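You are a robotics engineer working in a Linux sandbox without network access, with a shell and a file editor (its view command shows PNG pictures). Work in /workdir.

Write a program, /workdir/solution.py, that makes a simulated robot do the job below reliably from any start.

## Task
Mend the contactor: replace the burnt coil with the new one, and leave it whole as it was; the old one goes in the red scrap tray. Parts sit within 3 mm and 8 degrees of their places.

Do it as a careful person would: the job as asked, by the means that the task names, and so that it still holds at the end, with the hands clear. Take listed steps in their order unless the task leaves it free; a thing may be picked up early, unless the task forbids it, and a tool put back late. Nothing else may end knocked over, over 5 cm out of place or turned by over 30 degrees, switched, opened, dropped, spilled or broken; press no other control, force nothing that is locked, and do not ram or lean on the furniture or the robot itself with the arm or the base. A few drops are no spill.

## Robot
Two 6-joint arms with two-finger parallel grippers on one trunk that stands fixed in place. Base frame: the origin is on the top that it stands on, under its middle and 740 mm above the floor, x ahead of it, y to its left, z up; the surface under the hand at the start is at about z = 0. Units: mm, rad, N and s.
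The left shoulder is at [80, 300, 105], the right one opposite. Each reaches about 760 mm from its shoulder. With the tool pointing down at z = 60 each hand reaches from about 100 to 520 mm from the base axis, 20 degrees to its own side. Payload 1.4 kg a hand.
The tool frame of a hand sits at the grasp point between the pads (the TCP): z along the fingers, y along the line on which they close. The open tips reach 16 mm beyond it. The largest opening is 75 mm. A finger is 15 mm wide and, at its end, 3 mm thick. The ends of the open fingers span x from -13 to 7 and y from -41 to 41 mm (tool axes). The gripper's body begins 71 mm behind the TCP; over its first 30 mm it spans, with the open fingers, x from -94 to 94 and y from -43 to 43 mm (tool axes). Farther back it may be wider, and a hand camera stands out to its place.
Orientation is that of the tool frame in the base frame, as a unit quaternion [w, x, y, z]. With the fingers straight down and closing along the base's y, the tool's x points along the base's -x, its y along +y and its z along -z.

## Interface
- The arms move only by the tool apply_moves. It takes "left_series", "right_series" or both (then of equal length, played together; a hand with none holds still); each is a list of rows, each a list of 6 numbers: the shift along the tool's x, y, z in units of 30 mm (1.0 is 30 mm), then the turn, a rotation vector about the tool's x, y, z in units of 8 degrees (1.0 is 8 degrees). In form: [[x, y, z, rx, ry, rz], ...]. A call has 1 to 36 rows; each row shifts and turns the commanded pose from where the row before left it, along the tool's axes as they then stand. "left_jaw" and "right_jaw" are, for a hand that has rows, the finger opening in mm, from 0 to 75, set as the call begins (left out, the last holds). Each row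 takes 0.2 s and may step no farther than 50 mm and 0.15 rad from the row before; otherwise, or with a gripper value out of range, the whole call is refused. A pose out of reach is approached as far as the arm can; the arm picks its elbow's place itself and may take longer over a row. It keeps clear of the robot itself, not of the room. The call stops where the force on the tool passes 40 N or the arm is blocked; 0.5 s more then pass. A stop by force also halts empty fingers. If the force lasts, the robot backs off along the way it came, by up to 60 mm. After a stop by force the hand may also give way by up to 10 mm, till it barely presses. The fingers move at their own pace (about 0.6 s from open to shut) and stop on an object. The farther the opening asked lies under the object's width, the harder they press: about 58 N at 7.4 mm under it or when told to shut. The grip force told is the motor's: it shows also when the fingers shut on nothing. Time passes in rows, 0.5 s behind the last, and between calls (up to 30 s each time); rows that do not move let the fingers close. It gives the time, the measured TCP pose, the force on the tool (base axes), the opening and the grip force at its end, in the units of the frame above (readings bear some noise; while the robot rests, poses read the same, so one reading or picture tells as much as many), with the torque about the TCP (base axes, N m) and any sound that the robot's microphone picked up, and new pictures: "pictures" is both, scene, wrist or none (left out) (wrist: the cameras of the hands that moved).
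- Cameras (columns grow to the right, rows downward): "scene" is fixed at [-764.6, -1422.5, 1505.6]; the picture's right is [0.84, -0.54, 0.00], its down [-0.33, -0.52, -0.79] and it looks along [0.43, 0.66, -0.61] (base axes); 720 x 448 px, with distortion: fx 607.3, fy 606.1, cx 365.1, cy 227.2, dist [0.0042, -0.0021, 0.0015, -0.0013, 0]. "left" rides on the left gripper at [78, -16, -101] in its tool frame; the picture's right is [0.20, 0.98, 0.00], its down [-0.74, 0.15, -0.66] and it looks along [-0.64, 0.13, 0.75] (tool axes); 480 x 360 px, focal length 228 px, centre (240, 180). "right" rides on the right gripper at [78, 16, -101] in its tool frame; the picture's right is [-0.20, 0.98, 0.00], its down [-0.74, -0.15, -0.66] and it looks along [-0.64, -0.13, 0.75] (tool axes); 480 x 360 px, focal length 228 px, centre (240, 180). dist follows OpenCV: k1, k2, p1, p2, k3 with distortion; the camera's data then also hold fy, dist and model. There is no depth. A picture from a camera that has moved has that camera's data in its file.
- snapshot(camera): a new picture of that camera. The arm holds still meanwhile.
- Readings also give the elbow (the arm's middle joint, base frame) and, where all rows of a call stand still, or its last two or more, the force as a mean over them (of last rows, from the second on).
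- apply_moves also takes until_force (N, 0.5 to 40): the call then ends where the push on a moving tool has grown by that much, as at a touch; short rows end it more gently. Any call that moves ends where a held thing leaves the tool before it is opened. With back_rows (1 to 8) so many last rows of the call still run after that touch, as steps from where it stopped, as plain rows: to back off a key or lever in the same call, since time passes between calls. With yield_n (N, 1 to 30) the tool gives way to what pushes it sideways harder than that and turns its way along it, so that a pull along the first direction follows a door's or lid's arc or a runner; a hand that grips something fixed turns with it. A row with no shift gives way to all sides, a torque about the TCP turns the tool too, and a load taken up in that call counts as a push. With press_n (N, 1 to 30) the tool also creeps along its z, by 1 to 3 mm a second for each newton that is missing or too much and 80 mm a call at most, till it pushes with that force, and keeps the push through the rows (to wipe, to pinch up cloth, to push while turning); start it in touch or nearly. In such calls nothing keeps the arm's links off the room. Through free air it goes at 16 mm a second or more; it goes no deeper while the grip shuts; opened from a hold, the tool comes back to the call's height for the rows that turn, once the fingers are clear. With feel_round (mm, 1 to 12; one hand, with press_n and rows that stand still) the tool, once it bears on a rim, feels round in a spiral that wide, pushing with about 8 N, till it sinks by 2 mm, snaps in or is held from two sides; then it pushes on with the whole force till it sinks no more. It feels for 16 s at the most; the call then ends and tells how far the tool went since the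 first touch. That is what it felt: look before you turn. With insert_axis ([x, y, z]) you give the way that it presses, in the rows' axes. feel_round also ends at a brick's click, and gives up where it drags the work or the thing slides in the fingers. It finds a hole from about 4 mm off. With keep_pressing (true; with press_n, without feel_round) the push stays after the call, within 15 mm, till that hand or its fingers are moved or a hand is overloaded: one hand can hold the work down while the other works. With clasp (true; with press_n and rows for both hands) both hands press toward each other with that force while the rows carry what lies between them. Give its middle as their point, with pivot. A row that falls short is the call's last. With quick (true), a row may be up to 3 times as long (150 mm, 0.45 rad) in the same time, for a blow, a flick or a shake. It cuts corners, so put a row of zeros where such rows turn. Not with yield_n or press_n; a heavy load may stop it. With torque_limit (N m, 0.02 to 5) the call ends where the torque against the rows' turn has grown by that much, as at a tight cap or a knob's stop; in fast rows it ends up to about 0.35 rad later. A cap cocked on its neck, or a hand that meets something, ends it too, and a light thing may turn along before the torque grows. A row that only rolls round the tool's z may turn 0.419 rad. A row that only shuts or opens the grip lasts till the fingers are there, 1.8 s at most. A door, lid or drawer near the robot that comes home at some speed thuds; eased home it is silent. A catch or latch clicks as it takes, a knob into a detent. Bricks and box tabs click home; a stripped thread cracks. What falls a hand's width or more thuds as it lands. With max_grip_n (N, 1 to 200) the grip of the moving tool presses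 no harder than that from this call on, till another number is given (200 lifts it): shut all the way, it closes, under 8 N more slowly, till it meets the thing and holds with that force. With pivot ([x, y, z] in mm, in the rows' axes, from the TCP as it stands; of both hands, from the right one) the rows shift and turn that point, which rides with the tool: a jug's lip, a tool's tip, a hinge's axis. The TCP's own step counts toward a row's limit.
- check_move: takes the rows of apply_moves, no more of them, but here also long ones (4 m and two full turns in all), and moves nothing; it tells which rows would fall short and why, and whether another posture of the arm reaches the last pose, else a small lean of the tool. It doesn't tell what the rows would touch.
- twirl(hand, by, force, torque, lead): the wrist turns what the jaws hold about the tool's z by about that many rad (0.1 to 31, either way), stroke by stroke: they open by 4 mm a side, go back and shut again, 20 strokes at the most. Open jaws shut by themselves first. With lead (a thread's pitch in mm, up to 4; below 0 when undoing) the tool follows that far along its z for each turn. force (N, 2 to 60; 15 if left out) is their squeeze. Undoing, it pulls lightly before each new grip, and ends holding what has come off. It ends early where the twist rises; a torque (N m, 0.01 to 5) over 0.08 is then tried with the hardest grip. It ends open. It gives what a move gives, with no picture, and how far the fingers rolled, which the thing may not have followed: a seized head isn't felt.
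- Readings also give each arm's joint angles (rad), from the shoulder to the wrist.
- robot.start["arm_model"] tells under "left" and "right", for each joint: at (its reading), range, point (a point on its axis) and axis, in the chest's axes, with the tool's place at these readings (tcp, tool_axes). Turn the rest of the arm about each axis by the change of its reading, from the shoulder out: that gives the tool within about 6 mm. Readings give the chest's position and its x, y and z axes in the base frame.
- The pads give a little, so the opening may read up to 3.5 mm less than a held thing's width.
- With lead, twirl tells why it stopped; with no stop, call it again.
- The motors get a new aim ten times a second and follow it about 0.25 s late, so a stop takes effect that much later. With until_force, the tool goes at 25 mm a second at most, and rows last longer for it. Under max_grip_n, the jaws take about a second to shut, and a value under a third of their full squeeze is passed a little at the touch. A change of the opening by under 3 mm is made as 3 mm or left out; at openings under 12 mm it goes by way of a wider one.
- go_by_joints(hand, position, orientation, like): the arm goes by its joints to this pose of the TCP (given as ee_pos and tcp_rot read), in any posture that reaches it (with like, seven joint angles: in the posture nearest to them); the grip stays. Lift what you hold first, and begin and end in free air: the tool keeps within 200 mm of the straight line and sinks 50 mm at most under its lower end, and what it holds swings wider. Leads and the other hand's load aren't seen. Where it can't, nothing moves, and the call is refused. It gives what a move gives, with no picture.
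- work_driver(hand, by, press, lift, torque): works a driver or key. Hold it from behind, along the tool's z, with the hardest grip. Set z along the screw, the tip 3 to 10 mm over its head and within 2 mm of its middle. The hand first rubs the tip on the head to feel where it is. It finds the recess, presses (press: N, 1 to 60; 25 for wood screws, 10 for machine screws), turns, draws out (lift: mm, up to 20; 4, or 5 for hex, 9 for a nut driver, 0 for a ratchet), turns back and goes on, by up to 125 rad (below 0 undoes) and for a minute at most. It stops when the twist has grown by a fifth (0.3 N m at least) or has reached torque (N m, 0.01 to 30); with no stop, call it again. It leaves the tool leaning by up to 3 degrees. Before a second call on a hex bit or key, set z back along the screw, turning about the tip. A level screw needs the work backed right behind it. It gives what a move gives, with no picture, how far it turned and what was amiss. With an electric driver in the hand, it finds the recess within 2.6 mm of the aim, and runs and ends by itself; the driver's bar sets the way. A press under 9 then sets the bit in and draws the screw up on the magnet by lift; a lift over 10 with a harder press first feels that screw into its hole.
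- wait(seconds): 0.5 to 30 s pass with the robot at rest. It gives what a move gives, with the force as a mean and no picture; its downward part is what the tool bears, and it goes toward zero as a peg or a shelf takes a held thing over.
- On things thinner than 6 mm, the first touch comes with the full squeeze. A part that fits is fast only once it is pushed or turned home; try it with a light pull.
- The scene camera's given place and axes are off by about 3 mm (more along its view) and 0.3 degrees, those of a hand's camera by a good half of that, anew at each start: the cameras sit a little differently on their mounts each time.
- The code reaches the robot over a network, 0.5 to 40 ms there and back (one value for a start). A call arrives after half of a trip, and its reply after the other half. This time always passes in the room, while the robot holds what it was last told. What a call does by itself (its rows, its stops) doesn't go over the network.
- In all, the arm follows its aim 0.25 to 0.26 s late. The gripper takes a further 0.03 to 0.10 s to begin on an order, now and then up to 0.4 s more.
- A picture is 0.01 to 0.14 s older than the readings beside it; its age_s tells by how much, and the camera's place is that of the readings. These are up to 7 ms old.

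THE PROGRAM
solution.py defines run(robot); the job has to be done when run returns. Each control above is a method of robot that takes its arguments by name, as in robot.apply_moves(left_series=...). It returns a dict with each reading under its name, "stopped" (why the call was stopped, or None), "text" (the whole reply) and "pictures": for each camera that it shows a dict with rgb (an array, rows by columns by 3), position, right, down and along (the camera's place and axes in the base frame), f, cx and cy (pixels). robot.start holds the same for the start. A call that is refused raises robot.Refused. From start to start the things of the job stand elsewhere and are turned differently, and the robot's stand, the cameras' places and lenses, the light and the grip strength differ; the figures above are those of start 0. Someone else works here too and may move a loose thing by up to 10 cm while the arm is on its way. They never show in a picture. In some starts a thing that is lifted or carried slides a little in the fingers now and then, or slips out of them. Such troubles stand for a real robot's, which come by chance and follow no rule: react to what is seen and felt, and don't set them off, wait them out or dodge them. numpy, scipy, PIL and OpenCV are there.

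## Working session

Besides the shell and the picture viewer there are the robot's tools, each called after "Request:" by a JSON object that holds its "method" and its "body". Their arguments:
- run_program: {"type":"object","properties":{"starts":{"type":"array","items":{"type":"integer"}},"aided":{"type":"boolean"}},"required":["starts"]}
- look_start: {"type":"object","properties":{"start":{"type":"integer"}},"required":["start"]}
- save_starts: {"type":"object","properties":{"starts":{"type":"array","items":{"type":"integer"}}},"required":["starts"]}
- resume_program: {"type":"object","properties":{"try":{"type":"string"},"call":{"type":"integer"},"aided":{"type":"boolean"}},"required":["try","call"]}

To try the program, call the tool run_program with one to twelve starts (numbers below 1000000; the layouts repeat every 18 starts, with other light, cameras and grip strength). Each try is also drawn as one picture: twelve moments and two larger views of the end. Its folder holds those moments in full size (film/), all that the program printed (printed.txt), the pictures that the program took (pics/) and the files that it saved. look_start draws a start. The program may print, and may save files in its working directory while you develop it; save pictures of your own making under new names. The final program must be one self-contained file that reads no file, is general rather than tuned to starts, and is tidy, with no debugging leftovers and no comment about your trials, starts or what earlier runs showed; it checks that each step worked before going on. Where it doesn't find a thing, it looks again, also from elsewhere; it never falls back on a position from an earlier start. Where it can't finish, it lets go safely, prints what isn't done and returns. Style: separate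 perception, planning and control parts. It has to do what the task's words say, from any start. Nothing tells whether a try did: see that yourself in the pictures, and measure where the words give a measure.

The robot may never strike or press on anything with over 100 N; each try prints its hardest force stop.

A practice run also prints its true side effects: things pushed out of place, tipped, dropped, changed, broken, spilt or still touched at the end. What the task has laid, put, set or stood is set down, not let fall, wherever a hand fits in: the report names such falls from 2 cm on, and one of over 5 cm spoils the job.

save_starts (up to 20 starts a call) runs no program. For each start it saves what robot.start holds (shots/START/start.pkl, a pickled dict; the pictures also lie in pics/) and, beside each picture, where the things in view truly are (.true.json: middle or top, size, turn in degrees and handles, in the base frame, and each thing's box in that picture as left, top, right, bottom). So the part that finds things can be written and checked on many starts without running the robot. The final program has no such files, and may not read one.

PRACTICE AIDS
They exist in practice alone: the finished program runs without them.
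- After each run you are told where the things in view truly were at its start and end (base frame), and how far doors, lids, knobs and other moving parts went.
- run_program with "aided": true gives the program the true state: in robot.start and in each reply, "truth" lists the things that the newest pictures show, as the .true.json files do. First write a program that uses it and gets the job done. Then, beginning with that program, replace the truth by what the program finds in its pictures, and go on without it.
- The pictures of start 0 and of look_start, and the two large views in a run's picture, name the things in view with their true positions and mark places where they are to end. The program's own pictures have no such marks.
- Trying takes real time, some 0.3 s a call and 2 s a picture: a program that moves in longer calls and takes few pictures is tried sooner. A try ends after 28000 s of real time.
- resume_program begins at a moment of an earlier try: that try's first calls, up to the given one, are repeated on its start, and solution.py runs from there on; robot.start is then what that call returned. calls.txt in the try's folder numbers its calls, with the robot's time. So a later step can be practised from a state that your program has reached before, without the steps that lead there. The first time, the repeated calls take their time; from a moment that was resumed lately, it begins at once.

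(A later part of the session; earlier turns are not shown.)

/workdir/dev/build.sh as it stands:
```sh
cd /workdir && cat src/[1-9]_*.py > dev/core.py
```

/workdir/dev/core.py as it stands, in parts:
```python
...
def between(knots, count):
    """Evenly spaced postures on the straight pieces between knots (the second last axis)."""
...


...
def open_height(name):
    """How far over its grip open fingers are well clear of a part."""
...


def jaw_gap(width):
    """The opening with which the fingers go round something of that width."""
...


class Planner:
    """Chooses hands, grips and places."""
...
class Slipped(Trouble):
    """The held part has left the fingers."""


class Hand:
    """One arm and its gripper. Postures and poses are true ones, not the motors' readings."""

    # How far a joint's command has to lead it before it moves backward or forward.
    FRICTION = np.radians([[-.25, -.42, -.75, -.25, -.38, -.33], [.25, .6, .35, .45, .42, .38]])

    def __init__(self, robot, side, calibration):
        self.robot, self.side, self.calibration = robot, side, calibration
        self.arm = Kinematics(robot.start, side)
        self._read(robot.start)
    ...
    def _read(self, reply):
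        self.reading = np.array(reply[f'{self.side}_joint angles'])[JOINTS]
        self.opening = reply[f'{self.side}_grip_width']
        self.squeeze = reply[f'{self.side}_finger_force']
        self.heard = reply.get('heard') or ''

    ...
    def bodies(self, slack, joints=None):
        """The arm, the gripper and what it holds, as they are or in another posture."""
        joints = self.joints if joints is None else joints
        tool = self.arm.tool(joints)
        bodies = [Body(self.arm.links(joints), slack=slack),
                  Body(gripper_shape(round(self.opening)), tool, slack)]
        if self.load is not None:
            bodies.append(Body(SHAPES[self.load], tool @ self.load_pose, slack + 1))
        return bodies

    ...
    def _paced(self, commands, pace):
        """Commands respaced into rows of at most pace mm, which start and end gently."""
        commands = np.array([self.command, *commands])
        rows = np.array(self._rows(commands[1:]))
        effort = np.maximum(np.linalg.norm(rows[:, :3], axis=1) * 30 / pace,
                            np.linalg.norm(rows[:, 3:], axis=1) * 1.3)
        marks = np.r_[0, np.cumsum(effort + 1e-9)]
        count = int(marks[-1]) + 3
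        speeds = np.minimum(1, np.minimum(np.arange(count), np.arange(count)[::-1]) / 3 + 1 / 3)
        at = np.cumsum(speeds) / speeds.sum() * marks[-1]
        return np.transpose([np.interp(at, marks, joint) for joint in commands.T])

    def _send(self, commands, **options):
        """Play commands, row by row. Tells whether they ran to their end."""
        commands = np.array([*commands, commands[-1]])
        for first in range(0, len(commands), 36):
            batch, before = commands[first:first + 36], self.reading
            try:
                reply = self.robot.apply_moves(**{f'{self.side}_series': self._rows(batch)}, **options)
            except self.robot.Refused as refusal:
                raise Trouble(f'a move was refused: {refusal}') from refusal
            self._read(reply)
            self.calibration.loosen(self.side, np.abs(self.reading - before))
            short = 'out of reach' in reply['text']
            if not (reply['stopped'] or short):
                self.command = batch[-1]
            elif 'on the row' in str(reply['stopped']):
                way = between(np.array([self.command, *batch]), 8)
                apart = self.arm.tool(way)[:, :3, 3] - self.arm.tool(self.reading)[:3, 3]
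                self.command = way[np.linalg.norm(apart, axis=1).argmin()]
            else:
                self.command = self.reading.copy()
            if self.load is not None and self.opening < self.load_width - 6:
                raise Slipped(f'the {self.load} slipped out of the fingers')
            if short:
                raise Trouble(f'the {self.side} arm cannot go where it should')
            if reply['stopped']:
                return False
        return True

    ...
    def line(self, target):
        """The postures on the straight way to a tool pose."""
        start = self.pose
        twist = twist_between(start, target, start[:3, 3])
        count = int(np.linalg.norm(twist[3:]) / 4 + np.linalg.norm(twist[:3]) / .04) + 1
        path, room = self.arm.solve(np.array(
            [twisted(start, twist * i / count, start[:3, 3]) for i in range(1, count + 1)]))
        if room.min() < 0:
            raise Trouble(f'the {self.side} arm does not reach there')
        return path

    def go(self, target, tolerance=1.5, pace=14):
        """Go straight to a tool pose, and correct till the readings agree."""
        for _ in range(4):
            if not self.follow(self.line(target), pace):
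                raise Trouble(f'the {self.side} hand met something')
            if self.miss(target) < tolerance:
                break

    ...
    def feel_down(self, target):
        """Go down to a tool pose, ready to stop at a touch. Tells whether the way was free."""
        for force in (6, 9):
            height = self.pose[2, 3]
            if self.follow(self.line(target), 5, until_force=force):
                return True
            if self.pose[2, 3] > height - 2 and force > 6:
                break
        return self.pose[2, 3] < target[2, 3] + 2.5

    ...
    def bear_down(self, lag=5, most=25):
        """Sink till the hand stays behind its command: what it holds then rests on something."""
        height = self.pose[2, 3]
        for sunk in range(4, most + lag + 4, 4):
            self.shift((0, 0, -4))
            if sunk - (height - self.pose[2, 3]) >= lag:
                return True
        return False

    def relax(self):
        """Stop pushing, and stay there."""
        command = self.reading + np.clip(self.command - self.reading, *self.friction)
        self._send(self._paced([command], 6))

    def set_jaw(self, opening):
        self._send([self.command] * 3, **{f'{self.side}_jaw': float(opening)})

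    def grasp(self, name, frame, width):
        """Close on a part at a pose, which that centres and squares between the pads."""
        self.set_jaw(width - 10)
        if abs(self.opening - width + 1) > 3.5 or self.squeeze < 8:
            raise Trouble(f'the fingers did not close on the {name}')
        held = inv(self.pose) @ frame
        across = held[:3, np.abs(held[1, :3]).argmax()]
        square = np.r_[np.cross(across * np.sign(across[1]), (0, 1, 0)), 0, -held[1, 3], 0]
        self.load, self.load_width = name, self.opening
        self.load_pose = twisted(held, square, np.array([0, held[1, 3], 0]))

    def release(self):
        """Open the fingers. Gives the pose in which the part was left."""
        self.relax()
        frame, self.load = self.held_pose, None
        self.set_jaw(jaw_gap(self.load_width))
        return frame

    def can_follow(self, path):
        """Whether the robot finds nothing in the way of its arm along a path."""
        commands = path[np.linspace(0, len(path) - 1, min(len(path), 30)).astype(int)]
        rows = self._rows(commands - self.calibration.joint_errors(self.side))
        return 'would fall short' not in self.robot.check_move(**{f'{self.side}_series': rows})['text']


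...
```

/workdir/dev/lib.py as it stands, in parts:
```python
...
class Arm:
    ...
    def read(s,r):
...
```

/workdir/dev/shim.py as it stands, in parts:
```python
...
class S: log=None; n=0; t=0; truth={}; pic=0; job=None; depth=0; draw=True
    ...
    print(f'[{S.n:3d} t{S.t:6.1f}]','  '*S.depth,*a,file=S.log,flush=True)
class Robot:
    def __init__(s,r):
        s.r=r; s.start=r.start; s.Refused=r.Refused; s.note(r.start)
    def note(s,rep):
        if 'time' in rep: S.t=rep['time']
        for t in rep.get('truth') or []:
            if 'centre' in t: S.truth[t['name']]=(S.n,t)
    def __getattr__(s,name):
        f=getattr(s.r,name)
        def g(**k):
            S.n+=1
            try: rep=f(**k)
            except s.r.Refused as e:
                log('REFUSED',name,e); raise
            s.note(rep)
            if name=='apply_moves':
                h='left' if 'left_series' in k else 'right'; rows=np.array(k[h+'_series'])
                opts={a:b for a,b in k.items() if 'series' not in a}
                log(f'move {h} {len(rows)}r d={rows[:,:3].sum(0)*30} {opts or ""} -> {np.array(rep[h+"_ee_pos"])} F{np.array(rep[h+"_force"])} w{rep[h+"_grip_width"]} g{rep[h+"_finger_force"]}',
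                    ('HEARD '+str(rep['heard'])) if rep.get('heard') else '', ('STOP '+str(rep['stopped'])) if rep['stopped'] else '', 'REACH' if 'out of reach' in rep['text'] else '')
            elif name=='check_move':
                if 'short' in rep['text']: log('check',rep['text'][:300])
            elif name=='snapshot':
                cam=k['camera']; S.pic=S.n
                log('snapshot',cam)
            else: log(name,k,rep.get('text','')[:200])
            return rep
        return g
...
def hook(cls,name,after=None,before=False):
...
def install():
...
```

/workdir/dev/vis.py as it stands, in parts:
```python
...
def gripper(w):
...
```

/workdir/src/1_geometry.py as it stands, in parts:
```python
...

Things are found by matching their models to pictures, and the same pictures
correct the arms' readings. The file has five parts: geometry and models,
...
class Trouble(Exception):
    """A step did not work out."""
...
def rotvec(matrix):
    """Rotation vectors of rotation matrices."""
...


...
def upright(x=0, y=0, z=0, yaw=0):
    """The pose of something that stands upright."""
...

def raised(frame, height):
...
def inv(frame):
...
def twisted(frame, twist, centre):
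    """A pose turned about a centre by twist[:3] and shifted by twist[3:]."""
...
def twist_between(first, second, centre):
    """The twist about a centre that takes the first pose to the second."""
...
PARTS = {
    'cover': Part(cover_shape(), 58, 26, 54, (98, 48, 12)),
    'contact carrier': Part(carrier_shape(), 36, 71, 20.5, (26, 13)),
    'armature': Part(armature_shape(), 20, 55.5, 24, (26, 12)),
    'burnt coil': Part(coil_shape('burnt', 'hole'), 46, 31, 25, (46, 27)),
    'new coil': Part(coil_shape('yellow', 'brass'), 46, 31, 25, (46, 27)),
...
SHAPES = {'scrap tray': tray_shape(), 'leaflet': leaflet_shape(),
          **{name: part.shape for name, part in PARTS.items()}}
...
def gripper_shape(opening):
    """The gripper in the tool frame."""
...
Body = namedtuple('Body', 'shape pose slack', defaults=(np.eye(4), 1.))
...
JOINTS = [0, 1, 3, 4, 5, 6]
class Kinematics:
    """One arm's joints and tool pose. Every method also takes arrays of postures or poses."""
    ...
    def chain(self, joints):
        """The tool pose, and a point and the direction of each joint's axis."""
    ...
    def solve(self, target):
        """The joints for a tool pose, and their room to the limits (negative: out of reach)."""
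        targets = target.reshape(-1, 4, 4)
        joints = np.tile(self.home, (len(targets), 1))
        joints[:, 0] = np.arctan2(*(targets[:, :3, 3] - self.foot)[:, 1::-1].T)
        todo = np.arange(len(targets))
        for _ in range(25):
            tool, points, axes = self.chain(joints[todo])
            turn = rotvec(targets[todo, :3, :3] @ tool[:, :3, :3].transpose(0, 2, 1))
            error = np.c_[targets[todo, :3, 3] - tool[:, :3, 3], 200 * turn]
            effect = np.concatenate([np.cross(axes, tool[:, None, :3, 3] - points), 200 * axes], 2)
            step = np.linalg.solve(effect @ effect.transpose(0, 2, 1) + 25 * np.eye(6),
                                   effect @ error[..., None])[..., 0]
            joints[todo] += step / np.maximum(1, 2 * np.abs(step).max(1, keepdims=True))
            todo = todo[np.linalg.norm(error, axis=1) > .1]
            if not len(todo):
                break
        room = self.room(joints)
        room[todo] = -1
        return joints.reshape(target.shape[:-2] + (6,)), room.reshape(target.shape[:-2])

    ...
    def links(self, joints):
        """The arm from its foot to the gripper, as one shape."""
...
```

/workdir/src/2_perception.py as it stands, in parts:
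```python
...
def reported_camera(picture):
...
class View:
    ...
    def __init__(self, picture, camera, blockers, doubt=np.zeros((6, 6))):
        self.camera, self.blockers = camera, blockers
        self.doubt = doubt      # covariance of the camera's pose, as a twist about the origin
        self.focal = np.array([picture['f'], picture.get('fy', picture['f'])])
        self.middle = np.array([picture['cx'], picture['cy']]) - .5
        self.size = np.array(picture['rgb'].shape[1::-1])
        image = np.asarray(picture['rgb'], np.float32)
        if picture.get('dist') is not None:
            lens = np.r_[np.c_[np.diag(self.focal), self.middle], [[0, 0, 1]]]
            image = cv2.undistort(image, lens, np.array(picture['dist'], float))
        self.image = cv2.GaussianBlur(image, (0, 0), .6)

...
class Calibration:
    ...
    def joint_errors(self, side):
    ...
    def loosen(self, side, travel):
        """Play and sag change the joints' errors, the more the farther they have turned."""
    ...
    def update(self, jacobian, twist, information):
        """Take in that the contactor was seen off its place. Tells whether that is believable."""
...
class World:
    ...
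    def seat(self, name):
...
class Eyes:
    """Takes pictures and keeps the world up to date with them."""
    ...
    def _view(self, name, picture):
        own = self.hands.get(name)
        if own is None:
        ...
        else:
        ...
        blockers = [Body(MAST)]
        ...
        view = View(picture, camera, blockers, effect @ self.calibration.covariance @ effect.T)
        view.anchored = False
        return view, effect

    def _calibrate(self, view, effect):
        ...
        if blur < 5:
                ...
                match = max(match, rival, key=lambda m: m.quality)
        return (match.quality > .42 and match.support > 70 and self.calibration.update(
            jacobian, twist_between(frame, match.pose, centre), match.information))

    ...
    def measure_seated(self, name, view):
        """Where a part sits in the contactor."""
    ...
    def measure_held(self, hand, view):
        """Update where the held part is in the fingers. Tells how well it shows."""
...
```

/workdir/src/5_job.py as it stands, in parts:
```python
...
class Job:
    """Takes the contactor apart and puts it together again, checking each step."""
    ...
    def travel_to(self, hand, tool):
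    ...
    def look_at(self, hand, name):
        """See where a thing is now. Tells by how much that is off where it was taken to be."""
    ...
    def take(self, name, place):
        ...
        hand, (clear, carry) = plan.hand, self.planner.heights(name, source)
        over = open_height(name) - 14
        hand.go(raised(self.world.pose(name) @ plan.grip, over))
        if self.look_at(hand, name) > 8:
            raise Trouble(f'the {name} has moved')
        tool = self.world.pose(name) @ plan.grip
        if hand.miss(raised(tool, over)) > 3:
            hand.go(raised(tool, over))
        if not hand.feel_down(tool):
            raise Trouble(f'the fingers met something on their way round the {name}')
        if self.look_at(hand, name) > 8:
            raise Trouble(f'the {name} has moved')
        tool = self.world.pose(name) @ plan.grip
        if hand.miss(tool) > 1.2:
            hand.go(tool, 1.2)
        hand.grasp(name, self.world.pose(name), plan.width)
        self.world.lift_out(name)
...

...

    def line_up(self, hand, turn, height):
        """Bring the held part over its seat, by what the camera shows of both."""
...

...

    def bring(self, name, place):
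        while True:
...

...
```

```bash
cd /workdir; cat > src/4_control.py <<'EOF'


# =============================================================================
# Control
# =============================================================================

class Slipped(Trouble):
    """The held part has left the fingers."""


class Hand:
    """One arm and its gripper. Postures and poses are true ones, not the motors' readings."""

    FRICTION = np.radians([.26, .5, .5, .4, .4, .38])   # how far a command has to lead its joint
    LANDING = np.radians(.12)                           # how far off a joint comes to rest
    WEIGHTS = np.array([45, 45, 45, 1, 1, .4])          # what counts in a pose's error

    def __init__(self, robot, side, calibration):
        self.robot, self.side, self.calibration = robot, side, calibration
        self.arm = Kinematics(robot.start, side)
        self._read(robot.start)
        self.mount = inv(self.arm.tool(self.reading)) @ reported_camera(robot.start['pictures'][side])
        self.command, self.friction, self.sag = self.reading.copy(), self.FRICTION.copy(), np.zeros(6)
        self.load, self.load_pose, self.load_width = None, None, 0

    def _read(self, reply):
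        self.reading = np.array(reply[f'{self.side}_joint angles'])[JOINTS]
        self.opening = reply[f'{self.side}_grip_width']
        self.squeeze = reply[f'{self.side}_finger_force']
        self.force = np.array(reply[f'{self.side}_force'])
        self.heard = str(reply.get('heard') or '')

    @property
    def joints(self):
        return self.reading + self.calibration.joint_errors(self.side)

    @property
    def pose(self):
        return self.arm.tool(self.joints)

    @property
    def held_pose(self):
        return self.pose @ self.load_pose

    def bodies(self, slack, joints=None):
        """The arm, the gripper and what it holds, as they are or in another posture."""
        joints = self.joints if joints is None else joints
        tool = self.arm.tool(joints)
        bodies = [Body(self.arm.links(joints), slack=slack),
                  Body(gripper_shape(round(self.opening)), tool, slack)]
        if self.load is not None:
            bodies.append(Body(SHAPES[self.load], tool @ self.load_pose, slack + 1))
        return bodies

    # ---- talking to the robot

    def _rows(self, commands):
        tools = self.arm.tool(np.array([self.command, *commands]))
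        steps = inv(tools[:-1]) @ tools[1:]
        return np.c_[steps[:, :3, 3] / 30, rotvec(steps[:, :3, :3]) / np.radians(8)].tolist()

    def _paced(self, commands, pace):
        """Commands respaced into rows of at most pace mm, which start and end gently."""
        commands = np.array([self.command, *commands])
        rows = np.array(self._rows(commands[1:]))
        effort = np.maximum(np.linalg.norm(rows[:, :3], axis=1) * 30 / pace,
                            np.linalg.norm(rows[:, 3:], axis=1) * 1.3)
        marks = np.r_[0, np.cumsum(effort + 1e-9)]
        count = int(marks[-1]) + 3
        speeds = np.minimum(1, np.minimum(np.arange(count), np.arange(count)[::-1]) / 3 + 1 / 3)
        at = np.cumsum(speeds) / speeds.sum() * marks[-1]
        return np.transpose([np.interp(at, marks, joint) for joint in commands.T])

    def _send(self, commands, **options):
        """Play commands, row by row. Tells whether they ran to their end."""
        commands = np.array([*commands, commands[-1]])
        for first in range(0, len(commands), 36):
            batch, before = commands[first:first + 36], self.reading
            try:
                reply = self.robot.apply_moves(**{f'{self.side}_series': self._rows(batch)}, **options)
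            except self.robot.Refused as refusal:
                raise Trouble(f'a move was refused: {refusal}') from refusal
            self._read(reply)
            self.calibration.loosen(self.side, np.abs(self.reading - before))
            short = 'out of reach' in reply['text']
            if not (reply['stopped'] or short):
                self.command = batch[-1]
            elif 'on the row' in str(reply['stopped']):
                way = between(np.array([self.command, *batch]), 8)
                apart = self.arm.tool(way)[:, :3, 3] - self.arm.tool(self.reading)[:3, 3]
                self.command = way[np.linalg.norm(apart, axis=1).argmin()]
            else:
                self.command = self.reading.copy()
            if self.load is not None and self.opening < self.load_width - 6:
                raise Slipped(f'the {self.load} slipped out of the fingers')
            if short:
                raise Trouble(f'the {self.side} arm cannot go where it should')
            if reply['stopped']:
                return False
        return True

    def can_follow(self, path):
        """Whether the robot finds nothing in the way of its arm along a path."""
        commands = path[np.linspace(0, len(path) - 1, min(len(path), 30)).astype(int)]
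        rows = self._rows(commands - self.calibration.joint_errors(self.side))
        return 'would fall short' not in self.robot.check_move(**{f'{self.side}_series': rows})['text']

    # ---- moving through free air

    def follow(self, path, pace=28, **options):
        """Follow a path, leading each joint by its friction. Tells whether nothing stopped it."""
        path = np.array([self.reading, *path - self.calibration.joint_errors(self.side)])
        leads = [np.zeros(6)]
        for step in np.diff(path, axis=0):
            leads.append(np.clip(leads[-1] + 5 * step / self.friction, -1, 1))
        commands = path[1:] + self.sag + leads[1:] * self.friction
        if not self._send(self._paced(commands, pace), **options):
            return False
        turned = np.abs(self.reading - path[0])
        error = (path[-1] - self.reading).clip(-.01, .01) * (np.abs(leads[-1]) > .95) * (turned > .003)
        self.sag += error * np.where(turned.max() > .15, .55, .3)
        self.friction = np.clip(self.friction + .12 * error * leads[-1],
                                .6 * self.FRICTION, 1.8 * self.FRICTION)
        return True

    def line(self, target):
        """The postures on the straight way to a tool pose."""
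        start = self.pose
        twist = twist_between(start, target, start[:3, 3])
        count = int(np.linalg.norm(twist[3:]) / 2 + np.linalg.norm(twist[:3]) / .02) + 1
        path, room = self.arm.solve(np.array(
            [twisted(start, twist * i / count, start[:3, 3]) for i in range(1, count + 1)]))
        if room.min() < 0:
            raise Trouble(f'the {self.side} arm does not reach there')
        return path

    def error(self, target):
        """The weighted twist to a tool pose, about the held part's foot or the grasp point."""
        point = (self.pose if self.load is None else self.held_pose)[:3, 3]
        return twist_between(self.pose, target, point) * self.WEIGHTS, point

    def miss(self, target):
        return np.linalg.norm(self.error(target)[0])

    def nudge(self, target):
        """Make a small correction with few joints, as each one that moves lands a little off."""
        (error, point), (_, points, axes) = self.error(target), self.arm.chain(self.joints)
        effects = (np.c_[axes, np.cross(axes, point - points)] * self.WEIGHTS).T
        choices = []
        for used in list(product((0, 1), repeat=6))[1:]:
            step = np.linalg.lstsq(effects * used, error, rcond=1e-6)[0]
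            cost = np.sum((effects @ step - error) ** 2) + np.sum((self.LANDING * effects * used) ** 2)
            choices.append((cost, step))
        step = min(choices, key=lambda choice: choice[0])[1]
        step = np.sign(step) * np.maximum(np.abs(step), 1.3 * self.LANDING) * (np.abs(step) > 1e-4)
        self.follow(self.joints + step[None], 6)

    def go(self, target, tolerance=2., pace=14):
        """Go straight to a tool pose, and correct till the readings agree."""
        for _ in range(4):
            if self.miss(target) < tolerance:
                break
            if self.miss(target) < 4:
                self.nudge(target)
            elif not self.follow(self.line(target), pace):
                raise Trouble(f'the {self.side} hand met something')

    # ---- moving in touch

    def feel_down(self, target):
        """Go down to a tool pose, ready to stop at a touch. Tells whether the way was free."""
        for force in (6, 9):
            height = self.pose[2, 3]
            if self.follow(self.line(target), 5, until_force=force):
                break
            if self.pose[2, 3] > height - 2 and force > 6:
                break
        return self.pose[2, 3] < target[2, 3] + 4

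    def shift(self, *offsets, pace=5):
        """Move the command through some offsets from where it is, whether or not the hand follows."""
        tool = self.arm.tool(self.command)
        commands, room = self.arm.solve(np.array([upright(*offset) @ tool for offset in offsets]))
        if room.min() < 0:
            raise Trouble(f'the {self.side} arm does not reach there')
        return self._send(self._paced(commands, pace))

    def bear_down(self, lag=5, most=25):
        """Sink till the hand stays behind its command: what it holds then rests on something."""
        height = self.pose[2, 3]
        for sunk in range(4, most + lag + 4, 4):
            self.shift((0, 0, -4))
            if sunk - (height - self.pose[2, 3]) >= lag:
                return True
        return False

    def wiggle(self, radius):
        """Circle the command, out to a radius and back, so that a part finds its way in."""
        share = np.linspace(0, 1, 37)[1:]
        reach = radius * np.minimum(1, 2.5 * np.minimum(share, 1 - share))
        self.shift(*np.c_[reach * np.cos(19 * share), reach * np.sin(19 * share), 0 * share], pace=4)

    def relax(self):
        """Stop pushing, and stay there."""
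        self._send(self._paced([self.reading + self.sag], 6))

    # ---- the fingers

    def set_jaw(self, opening):
        self._send([self.command] * 3, **{f'{self.side}_jaw': float(opening)})

    def grasp(self, name, frame, width):
        """Close on a part at a pose, which that centres and squares between the pads."""
        self.set_jaw(width - 10)
        if abs(self.opening - width + 1) > 3.5 or self.squeeze < 8:
            raise Trouble(f'the fingers did not close on the {name}')
        held = inv(self.pose) @ frame
        across = held[:3, np.abs(held[1, :3]).argmax()]
        square = np.r_[np.cross(across * np.sign(across[1]), (0, 1, 0)), 0, -held[1, 3], 0]
        self.load, self.load_width = name, self.opening
        self.load_pose = twisted(held, square, np.array([0, held[1, 3], 0]))

    def release(self):
        """Open the fingers. Gives the pose in which the part was left."""
        self.relax()
        frame, self.load = self.held_pose, None
        self.set_jaw(jaw_gap(self.load_width))
        return frame
EOF
python - <<'EOF'
p='/workdir/src/1_geometry.py'; s=open(p).read()
s=s.replace("(98, 48, 12)","(98, 47, 19)").replace("(26, 13)","(26, 12)").replace("24, (26, 12)","24, (26, 10)").replace("(46, 27)","(46, 26)")
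open(p,'w').write(s)
p='/workdir/src/2_perception.py'; s=open(p).read()
s=s.replace("        view.anchored = False\n","")
s=s.replace("""as a twist about the origin
        self.focal""","""as a twist about the origin
        self.anchored = False   # whether that pose has been corrected by this very picture
        self.focal""")
s=s.replace("match.support > 70","match.support > 50")
open(p,'w').write(s)
p='/workdir/src/5_job.py'; s=open(p).read()
a=s.index("        over = open_height(name) - 14\n"); b=s.index("        hand.grasp(name, self.world.pose(name), plan.width)")
s=s[:a]+'''        tool = self.world.pose(name) @ plan.grip
        hand.go(raised(tool, min(hand.pose[2, 3] - tool[2, 3], clear)), 3)
        if not hand.feel_down(tool):
            raise Trouble(f'the fingers met something on their way round the {name}')
        if self.look_at(hand, name) > 8:
            raise Trouble(f'the {name} has moved')
        tool = self.world.pose(name) @ plan.grip
        hand.go(tool, 1.6)
'''+s[b:]
a=s.index("    def line_up("); b=s.index("    def bring(")
s=s[:a]+'''    def line_up(self, hand, turn, height, tolerance):
        """Bring the held part over its seat, by what the camera shows of both."""
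        for _ in range(7):
            view = self.eyes.view(hand.side)
            if self.eyes.measure_held(hand, view) < .25:
                raise Trouble(f'the {hand.load} does not show in the fingers')
            if not view.anchored and tolerance < 2:
                raise Trouble(f'the seat of the {hand.load} does not show')
            now = hand.held_pose[2, 3] - self.world.seat(hand.load)[2, 3]
            goal = raised(self.world.seat(hand.load) @ turn, np.clip(now, height - 1.5, height + 3))
            goal = goal @ inv(hand.load_pose)
            if hand.miss(goal) < tolerance:
                return
            if hand.miss(goal) < 4:
                hand.nudge(goal)
            else:
                hand.go(goal, 3)
            tolerance *= 1.1

    def gap(self, hand):
        """How high the held part is over its seat."""
        self.eyes.measure_held(hand, self.eyes.view(hand.side))
        return hand.held_pose[2, 3] - self.world.seat(hand.load)[2, 3]

    def fit_in(self, hand, target):
        """Seat the held part in the contactor, and see that it sits there."""
        name = hand.load
        turn, gates = inv(self.world.seat(name)) @ target, PARTS[name].gates
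        turn = upright(yaw=np.pi * (turn[0, 0] < 0))

        def tool(height):
            return raised(self.world.seat(name) @ turn, height) @ inv(hand.load_pose)

        self.travel_to(hand, tool(gates[0]))
        for gate, below in zip(gates, (*gates[1:], 2)):
            self.line_up(hand, turn, gate, 2.5 if gate == gates[0] else .9)
            if not hand.feel_down(tool(below)):
                break
        hand.bear_down()
        self.gap(hand)
        if name == 'cover':
            self.snap(hand)
        hand.release()
        self.world.seated += (name,)
        hand.go(raised(hand.pose, open_height(name)), 5)
        self.eyes.measure_seated(name, self.eyes.view(hand.side))

    def snap(self, hand):
        for _ in range(12):
            hand.shift((0, 0, -4))
            if 'click' in hand.heard:
                break
        self.gap(hand)

'''+s[b:]
open(p,'w').write(s)
p='/workdir/dev/shim.py'; s=open(p).read()
s=s.replace("""            S.n+=1
""","""            save_state(); S.n+=1
""")
s=s.replace("class Robot:","""def save_state():
    j=S.job
    if j is None: return
    os.makedirs('st',exist_ok=True)
    pickle.dump((j.world,{k:{a:b for a,b in vars(h).items() if a!='robot'} for k,h in j.hands.items()}),open(f'st/{S.n}.pkl','wb'))
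def load_job(robot,run,n):
    S.log=open('log.txt','w'); install(); S.n=n; robot=Robot(robot)
    world,hands=pickle.load(open(f'/workdir/runs/{run}/st/{n}.pkl','rb'))
    j=c.Job.__new__(c.Job); j.robot,j.world,j.hands=robot,world,{}
    for k,d in hands.items():
        h=c.Hand.__new__(c.Hand); vars(h).update(d); h.robot=robot; j.hands[k]=h
    j.eyes=c.Eyes(robot,world,j.hands); j.planner=c.Planner(world,j.hands); S.job=j
    return j
class Robot:""")
open(p,'w').write(s)
EOF
cat >> dev/hooks.py <<'EOF'
def a_init(self,r,*a): S.job=self
hook(c.Job,'__init__',a_init)
for _n in ('nudge','wiggle'): hook(c.Hand,_n,before=True)
EOF
cat > solution.py <<'EOF'
import sys; sys.path.insert(0,'/workdir/dev')
from shim import run
EOF
sh dev/build.sh; python -c "
import sys; sys.path.insert(0,'/workdir/dev'); import shim; shim.install(); print('ok')"
```

```text
ok
```

Request:
{"method": "run_program", "body": {"starts": [3,0,4,8], "aided": true}}

```text
start 3: the program ran to its end; ended at 416 s after 242 calls; force stops 0; side effects: none; picture: runs/013_start3/film.png
truly, at the start (base frame, mm): new coil middle [231.0, 180.0, 15.0], turned -43.0 degrees; contact carrier middle [300.0, 50.0, 91.0], turned -90.0 degrees; contactor cover middle [300.0, 50.0, 70.0], turned -90.0 degrees; red scrap tray top [320.0, -220.0, 3.0], turned -90.0 degrees; red scrap tray middle [320.0, -220.0, 20.0], turned -90.0 degrees; parts box middle [620.0, -420.0, 25.0], turned -96.0 degrees; contactor leaflet middle [535.0, -32.0, 133.0], turned -86.0 degrees
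truly, at the end (base frame, mm): contact carrier middle [300.0, 50.0, 91.0], turned -90.0 degrees; contactor cover middle [300.0, 50.0, 70.0], turned -90.0 degrees; burnt coil middle [334.0, -220.0, 18.0], turned -62.0 degrees; red scrap tray top [320.0, -220.0, 3.0], turned -90.0 degrees; red scrap tray middle [320.0, -220.0, 20.0], turned -90.0 degrees; parts box middle [620.0, -420.0, 25.0], turned -96.0 degrees
done: cover to the bench
done: contact carrier to the bench
done: armature to the bench
done: burnt coil to the scrap tray
done: new coil to the contactor
done: armature to the contactor
done: contact carrier to the contactor
done: cover to the contactor
calls 242 time 416 cpu 54

start 0: the program ran to its end; ended at 114 s after 57 calls; force stops 0; side effects: none; picture: runs/013_start0/film.png
truly, at the start (base frame, mm): new coil middle [80.0, 145.0, 15.0], turned 36.0 degrees; contactor cover middle [300.0, 50.0, 70.0], turned -90.0 degrees; red scrap tray top [320.0, -220.0, 3.0], turned -90.0 degrees; red scrap tray middle [320.0, -220.0, 20.0], turned -90.0 degrees; contactor leaflet middle [512.0, -45.0, 133.0], turned -89.0 degrees; parts box middle [620.0, -420.0, 25.0], turned -96.0 degrees
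truly, at the end (base frame, mm): new coil middle [80.0, 145.0, 15.0], turned 36.0 degrees; steel armature middle [300.0, 50.0, 67.0], turned -90.0 degrees; contact carrier middle [153.0, -13.0, 20.0], turned -150.0 degrees; contactor cover middle [330.0, 290.0, 44.0], turned -89.0 degrees; burnt coil middle [300.0, 51.0, 46.0], turned -90.0 degrees; red scrap tray top [320.0, -220.0, 3.0], turned -90.0 degrees; red scrap tray middle [320.0, -220.0, 20.0], turned -90.0 degrees; contactor leaflet middle [512.0, -45.0, 133.0], turned -89.0 degrees; parts box middle [620.0, -420.0, 25.0], turned -96.0 degrees
done: cover to the bench
^^^
  File "/workdir/dev/core.py", line 1570, in work
    self.bring(name, place)
    ~~~~~~~~~~^^^^^^^^^^^^^
  File "/workdir/dev/shim.py", line 70, in g
    try: r=f(self,*a,**k)
           ~^^^^^^^^^^^^^
  File "/workdir/dev/core.py", line 1563, in bring
    self.put_down(plan.hand, plan.target, place if plan.final else 'bench')
    ~~~~~~~~~~~~~^^^^^^^^^^^^^^^^^^^^^^^^^^^^^^^^^^^^^^^^^^^^^^^^^^^^^^^^^^
  File "/workdir/dev/shim.py", line 70, in g
    try: r=f(self,*a,**k)
           ~^^^^^^^^^^^^^
  File "/workdir/dev/core.py", line 1501, in put_down
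    raise Trouble(f'the {name} does not show where it was set down')
core.Trouble: the contact carrier does not show where it was set down

calls 57 time 114 cpu 26

start 4: the program ran to its end; ended at 132 s after 64 calls; force stops 0; side effects: ct armature is still touched; picture: runs/013_start4/film.png
truly, at the start (base frame, mm): new coil middle [272.0, 71.0, 15.0], turned 152.0 degrees; contact carrier middle [250.0, -100.0, 91.0], turned -90.0 degrees; contactor cover middle [250.0, -100.0, 70.0], turned -90.0 degrees; red scrap tray top [270.0, -370.0, 3.0], turned -90.0 degrees; red scrap tray middle [270.0, -370.0, 20.0], turned -90.0 degrees; contactor leaflet middle [497.0, -126.0, 133.0], turned -89.0 degrees; parts box middle [570.0, -570.0, 25.0], turned -96.0 degrees
truly, at the end (base frame, mm): new coil middle [272.0, 71.0, 15.0], turned 152.0 degrees; steel armature middle [101.0, -132.0, 49.0], turned -1.0 degrees; contact carrier middle [311.0, -249.0, 20.0], turned -91.0 degrees; contactor cover middle [131.0, 139.0, 44.0], turned 29.0 degrees; burnt coil middle [249.0, -100.0, 46.0], turned -90.0 degrees; red scrap tray middle [270.0, -370.0, 20.0], turned -90.0 degrees; contactor leaflet middle [497.0, -126.0, 133.0], turned -89.0 degrees
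done: cover to the bench
done: contact carrier to the bench
hand, goal)
    ~~~~~~~~~~~^^^^^^^^^^^^
  File "/workdir/dev/shim.py", line 70, in g
    try: r=f(self,*a,**k)
           ~^^^^^^^^^^^^^
  File "/workdir/dev/core.py", line 1359, in travel
    if not hand.follow(self.planner.route(hand, goal, floor)):
           ~~~~~~~~~~~^^^^^^^^^^^^^^^^^^^^^^^^^^^^^^^^^^^^^^^
  File "/workdir/dev/core.py", line 1223, in follow
    if not self._send(self._paced(commands, pace), **options):
           ~~~~~~~~~~^^^^^^^^^^^^^^^^^^^^^^^^^^^^^^^^^^^^^^^^
  File "<string>", line 50, in send
  File "/workdir/dev/core.py", line 1203, in _send
    raise Trouble(f'the {self.side} arm cannot go where it should')
core.Trouble: the right arm cannot go where it should

calls 64 time 132 cpu 26

start 8: the program ran to its end; ended at 112 s after 55 calls; force stops 0; side effects: none; picture: runs/013_start8/film.png
truly, at the start (base frame, mm): new coil middle [114.0, -54.0, 15.0], turned 103.0 degrees; contact carrier middle [247.0, -106.0, 91.0], turned -45.0 degrees; contactor cover middle [247.0, -106.0, 70.0], turned -45.0 degrees; red scrap tray top [453.0, -283.0, 3.0], turned -45.0 degrees; red scrap tray middle [453.0, -283.0, 20.0], turned -45.0 degrees; spray bottle middle [552.0, 339.0, 255.0], turned 135.0 degrees; duct cover middle [438.0, 580.0, 123.0], turned 135.0 degrees; contactor leaflet middle [467.0, 36.0, 133.0], turned -43.0 degrees; spray bottle trigger middle [577.0, 313.0, 345.0], turned to -0.0 degrees (shut 0.0, open 20.0); parts box middle [806.0, -212.0, 25.0], turned -51.0 degrees
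truly, at the end (base frame, mm): new coil middle [114.0, -54.0, 15.0], turned 103.0 degrees; steel armature middle [248.0, -107.0, 67.0], turned -45.0 degrees; contact carrier middle [365.0, -196.0, 20.0], turned 30.0 degrees; contactor cover middle [276.0, -344.0, 44.0], turned -91.0 degrees; burnt coil middle [247.0, -106.0, 46.0], turned -45.0 degrees; red scrap tray top [453.0, -283.0, 3.0], turned -45.0 degrees; red scrap tray middle [453.0, -283.0, 20.0], turned -45.0 degrees; contactor leaflet middle [467.0, 36.0, 133.0], turned -43.0 degrees; duct cover middle [438.0, 580.0, 123.0], turned 135.0 degrees; spray bottle middle [552.0, 339.0, 255.0], turned 135.0 degrees; spray bottle trigger middle [577.0, 313.0, 345.0], turned to -0.0 degrees (shut 0.0, open 20.0); parts box middle [806.0, -212.0, 25.0], turned -51.0 degrees
truly, parts that move: spray bottle trigger turns from 0 (shut) to 20 (open) degrees: -0 at the start, -0 to -0 on the way, -0 at the end
done: cover to the bench
^^^
  File "/workdir/dev/core.py", line 1570, in work
    self.bring(name, place)
    ~~~~~~~~~~^^^^^^^^^^^^^
  File "/workdir/dev/shim.py", line 70, in g
    try: r=f(self,*a,**k)
           ~^^^^^^^^^^^^^
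  File "/workdir/dev/core.py", line 1563, in bring
    self.put_down(plan.hand, plan.target, place if plan.final else 'bench')
    ~~~~~~~~~~~~~^^^^^^^^^^^^^^^^^^^^^^^^^^^^^^^^^^^^^^^^^^^^^^^^^^^^^^^^^^
  File "/workdir/dev/shim.py", line 70, in g
    try: r=f(self,*a,**k)
           ~^^^^^^^^^^^^^
  File "/workdir/dev/core.py", line 1501, in put_down
    raise Trouble(f'the {name} does not show where it was set down')
core.Trouble: the contact carrier does not show where it was set down

calls 55 time 112 cpu 26
```

```bash
cd /workdir; for d in runs/013_*; do echo == $d; grep -n -E "HEARD|STOP|TROUBLE|REACH|REFUSED|check" $d/log.txt | cut -c1-330 | sed 's/  */ /g'; done
```

```text
== runs/013_start0
50:[ 21 t 53.2] move left 4r d=[-1.54 0.06 -3.69] -> [300.1 57.7 98.5] F[-0.1 -0.4 -3.1] w57.7 g56.3 HEARD pop 
136:[ 57 t 114.0] TROUBLE Trouble('the contact carrier does not show where it was set down')
== runs/013_start3
51:[ 21 t 53.4] move left 4r d=[-1.74 -0.15 -3.6 ] -> [297.1 44.8 103.7] F[ 0. -0.6 -2.5] w57.8 g55.7 HEARD pop 
396:[156 t 281.6] check right hand would fall short: row 30 (row 30: the arm would meet the robot's body; short by 31.0 mm and 0.0 rad; no clear posture reaches the last pose from here; it does with the tool turned by [0.0, 0.524, 0.052] rad about the base axes)
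581:[229 t 394.5] move left 4r d=[1.76 0.13 3.59] -> [297.8 44.8 83. ] F[-3.9 -2.7 15.8] w57.8 g55.0 HEARD snap 
== runs/013_start4
48:[ 19 t 50.4] move right 4r d=[-1.69 -0.1 -3.62] -> [ 249.6 -104. 89.3] F[ 1. 0.2 -3.6] w57.7 g53.9 HEARD pop 
158:[ 64 t 132.0] move right 22r d=[140.82 61.62 27.84] -> [ 104.5 -129.5 63. ] F[ 0.2 -0.4 -0.1] w19.7 g53.3 REACH
159:[ 64 t 132.0] TROUBLE Trouble('the right arm cannot go where it should')
== runs/013_start8
47:[ 18 t 50.4] move right 4r d=[-0.85 -0.03 -3.91] -> [ 249.3 -114.3 87.5] F[-1.2 0.3 -4.4] w57.6 g50.6 HEARD pop 
134:[ 55 t 111.7] TROUBLE Trouble('the contact carrier does not show where it was set down')
```

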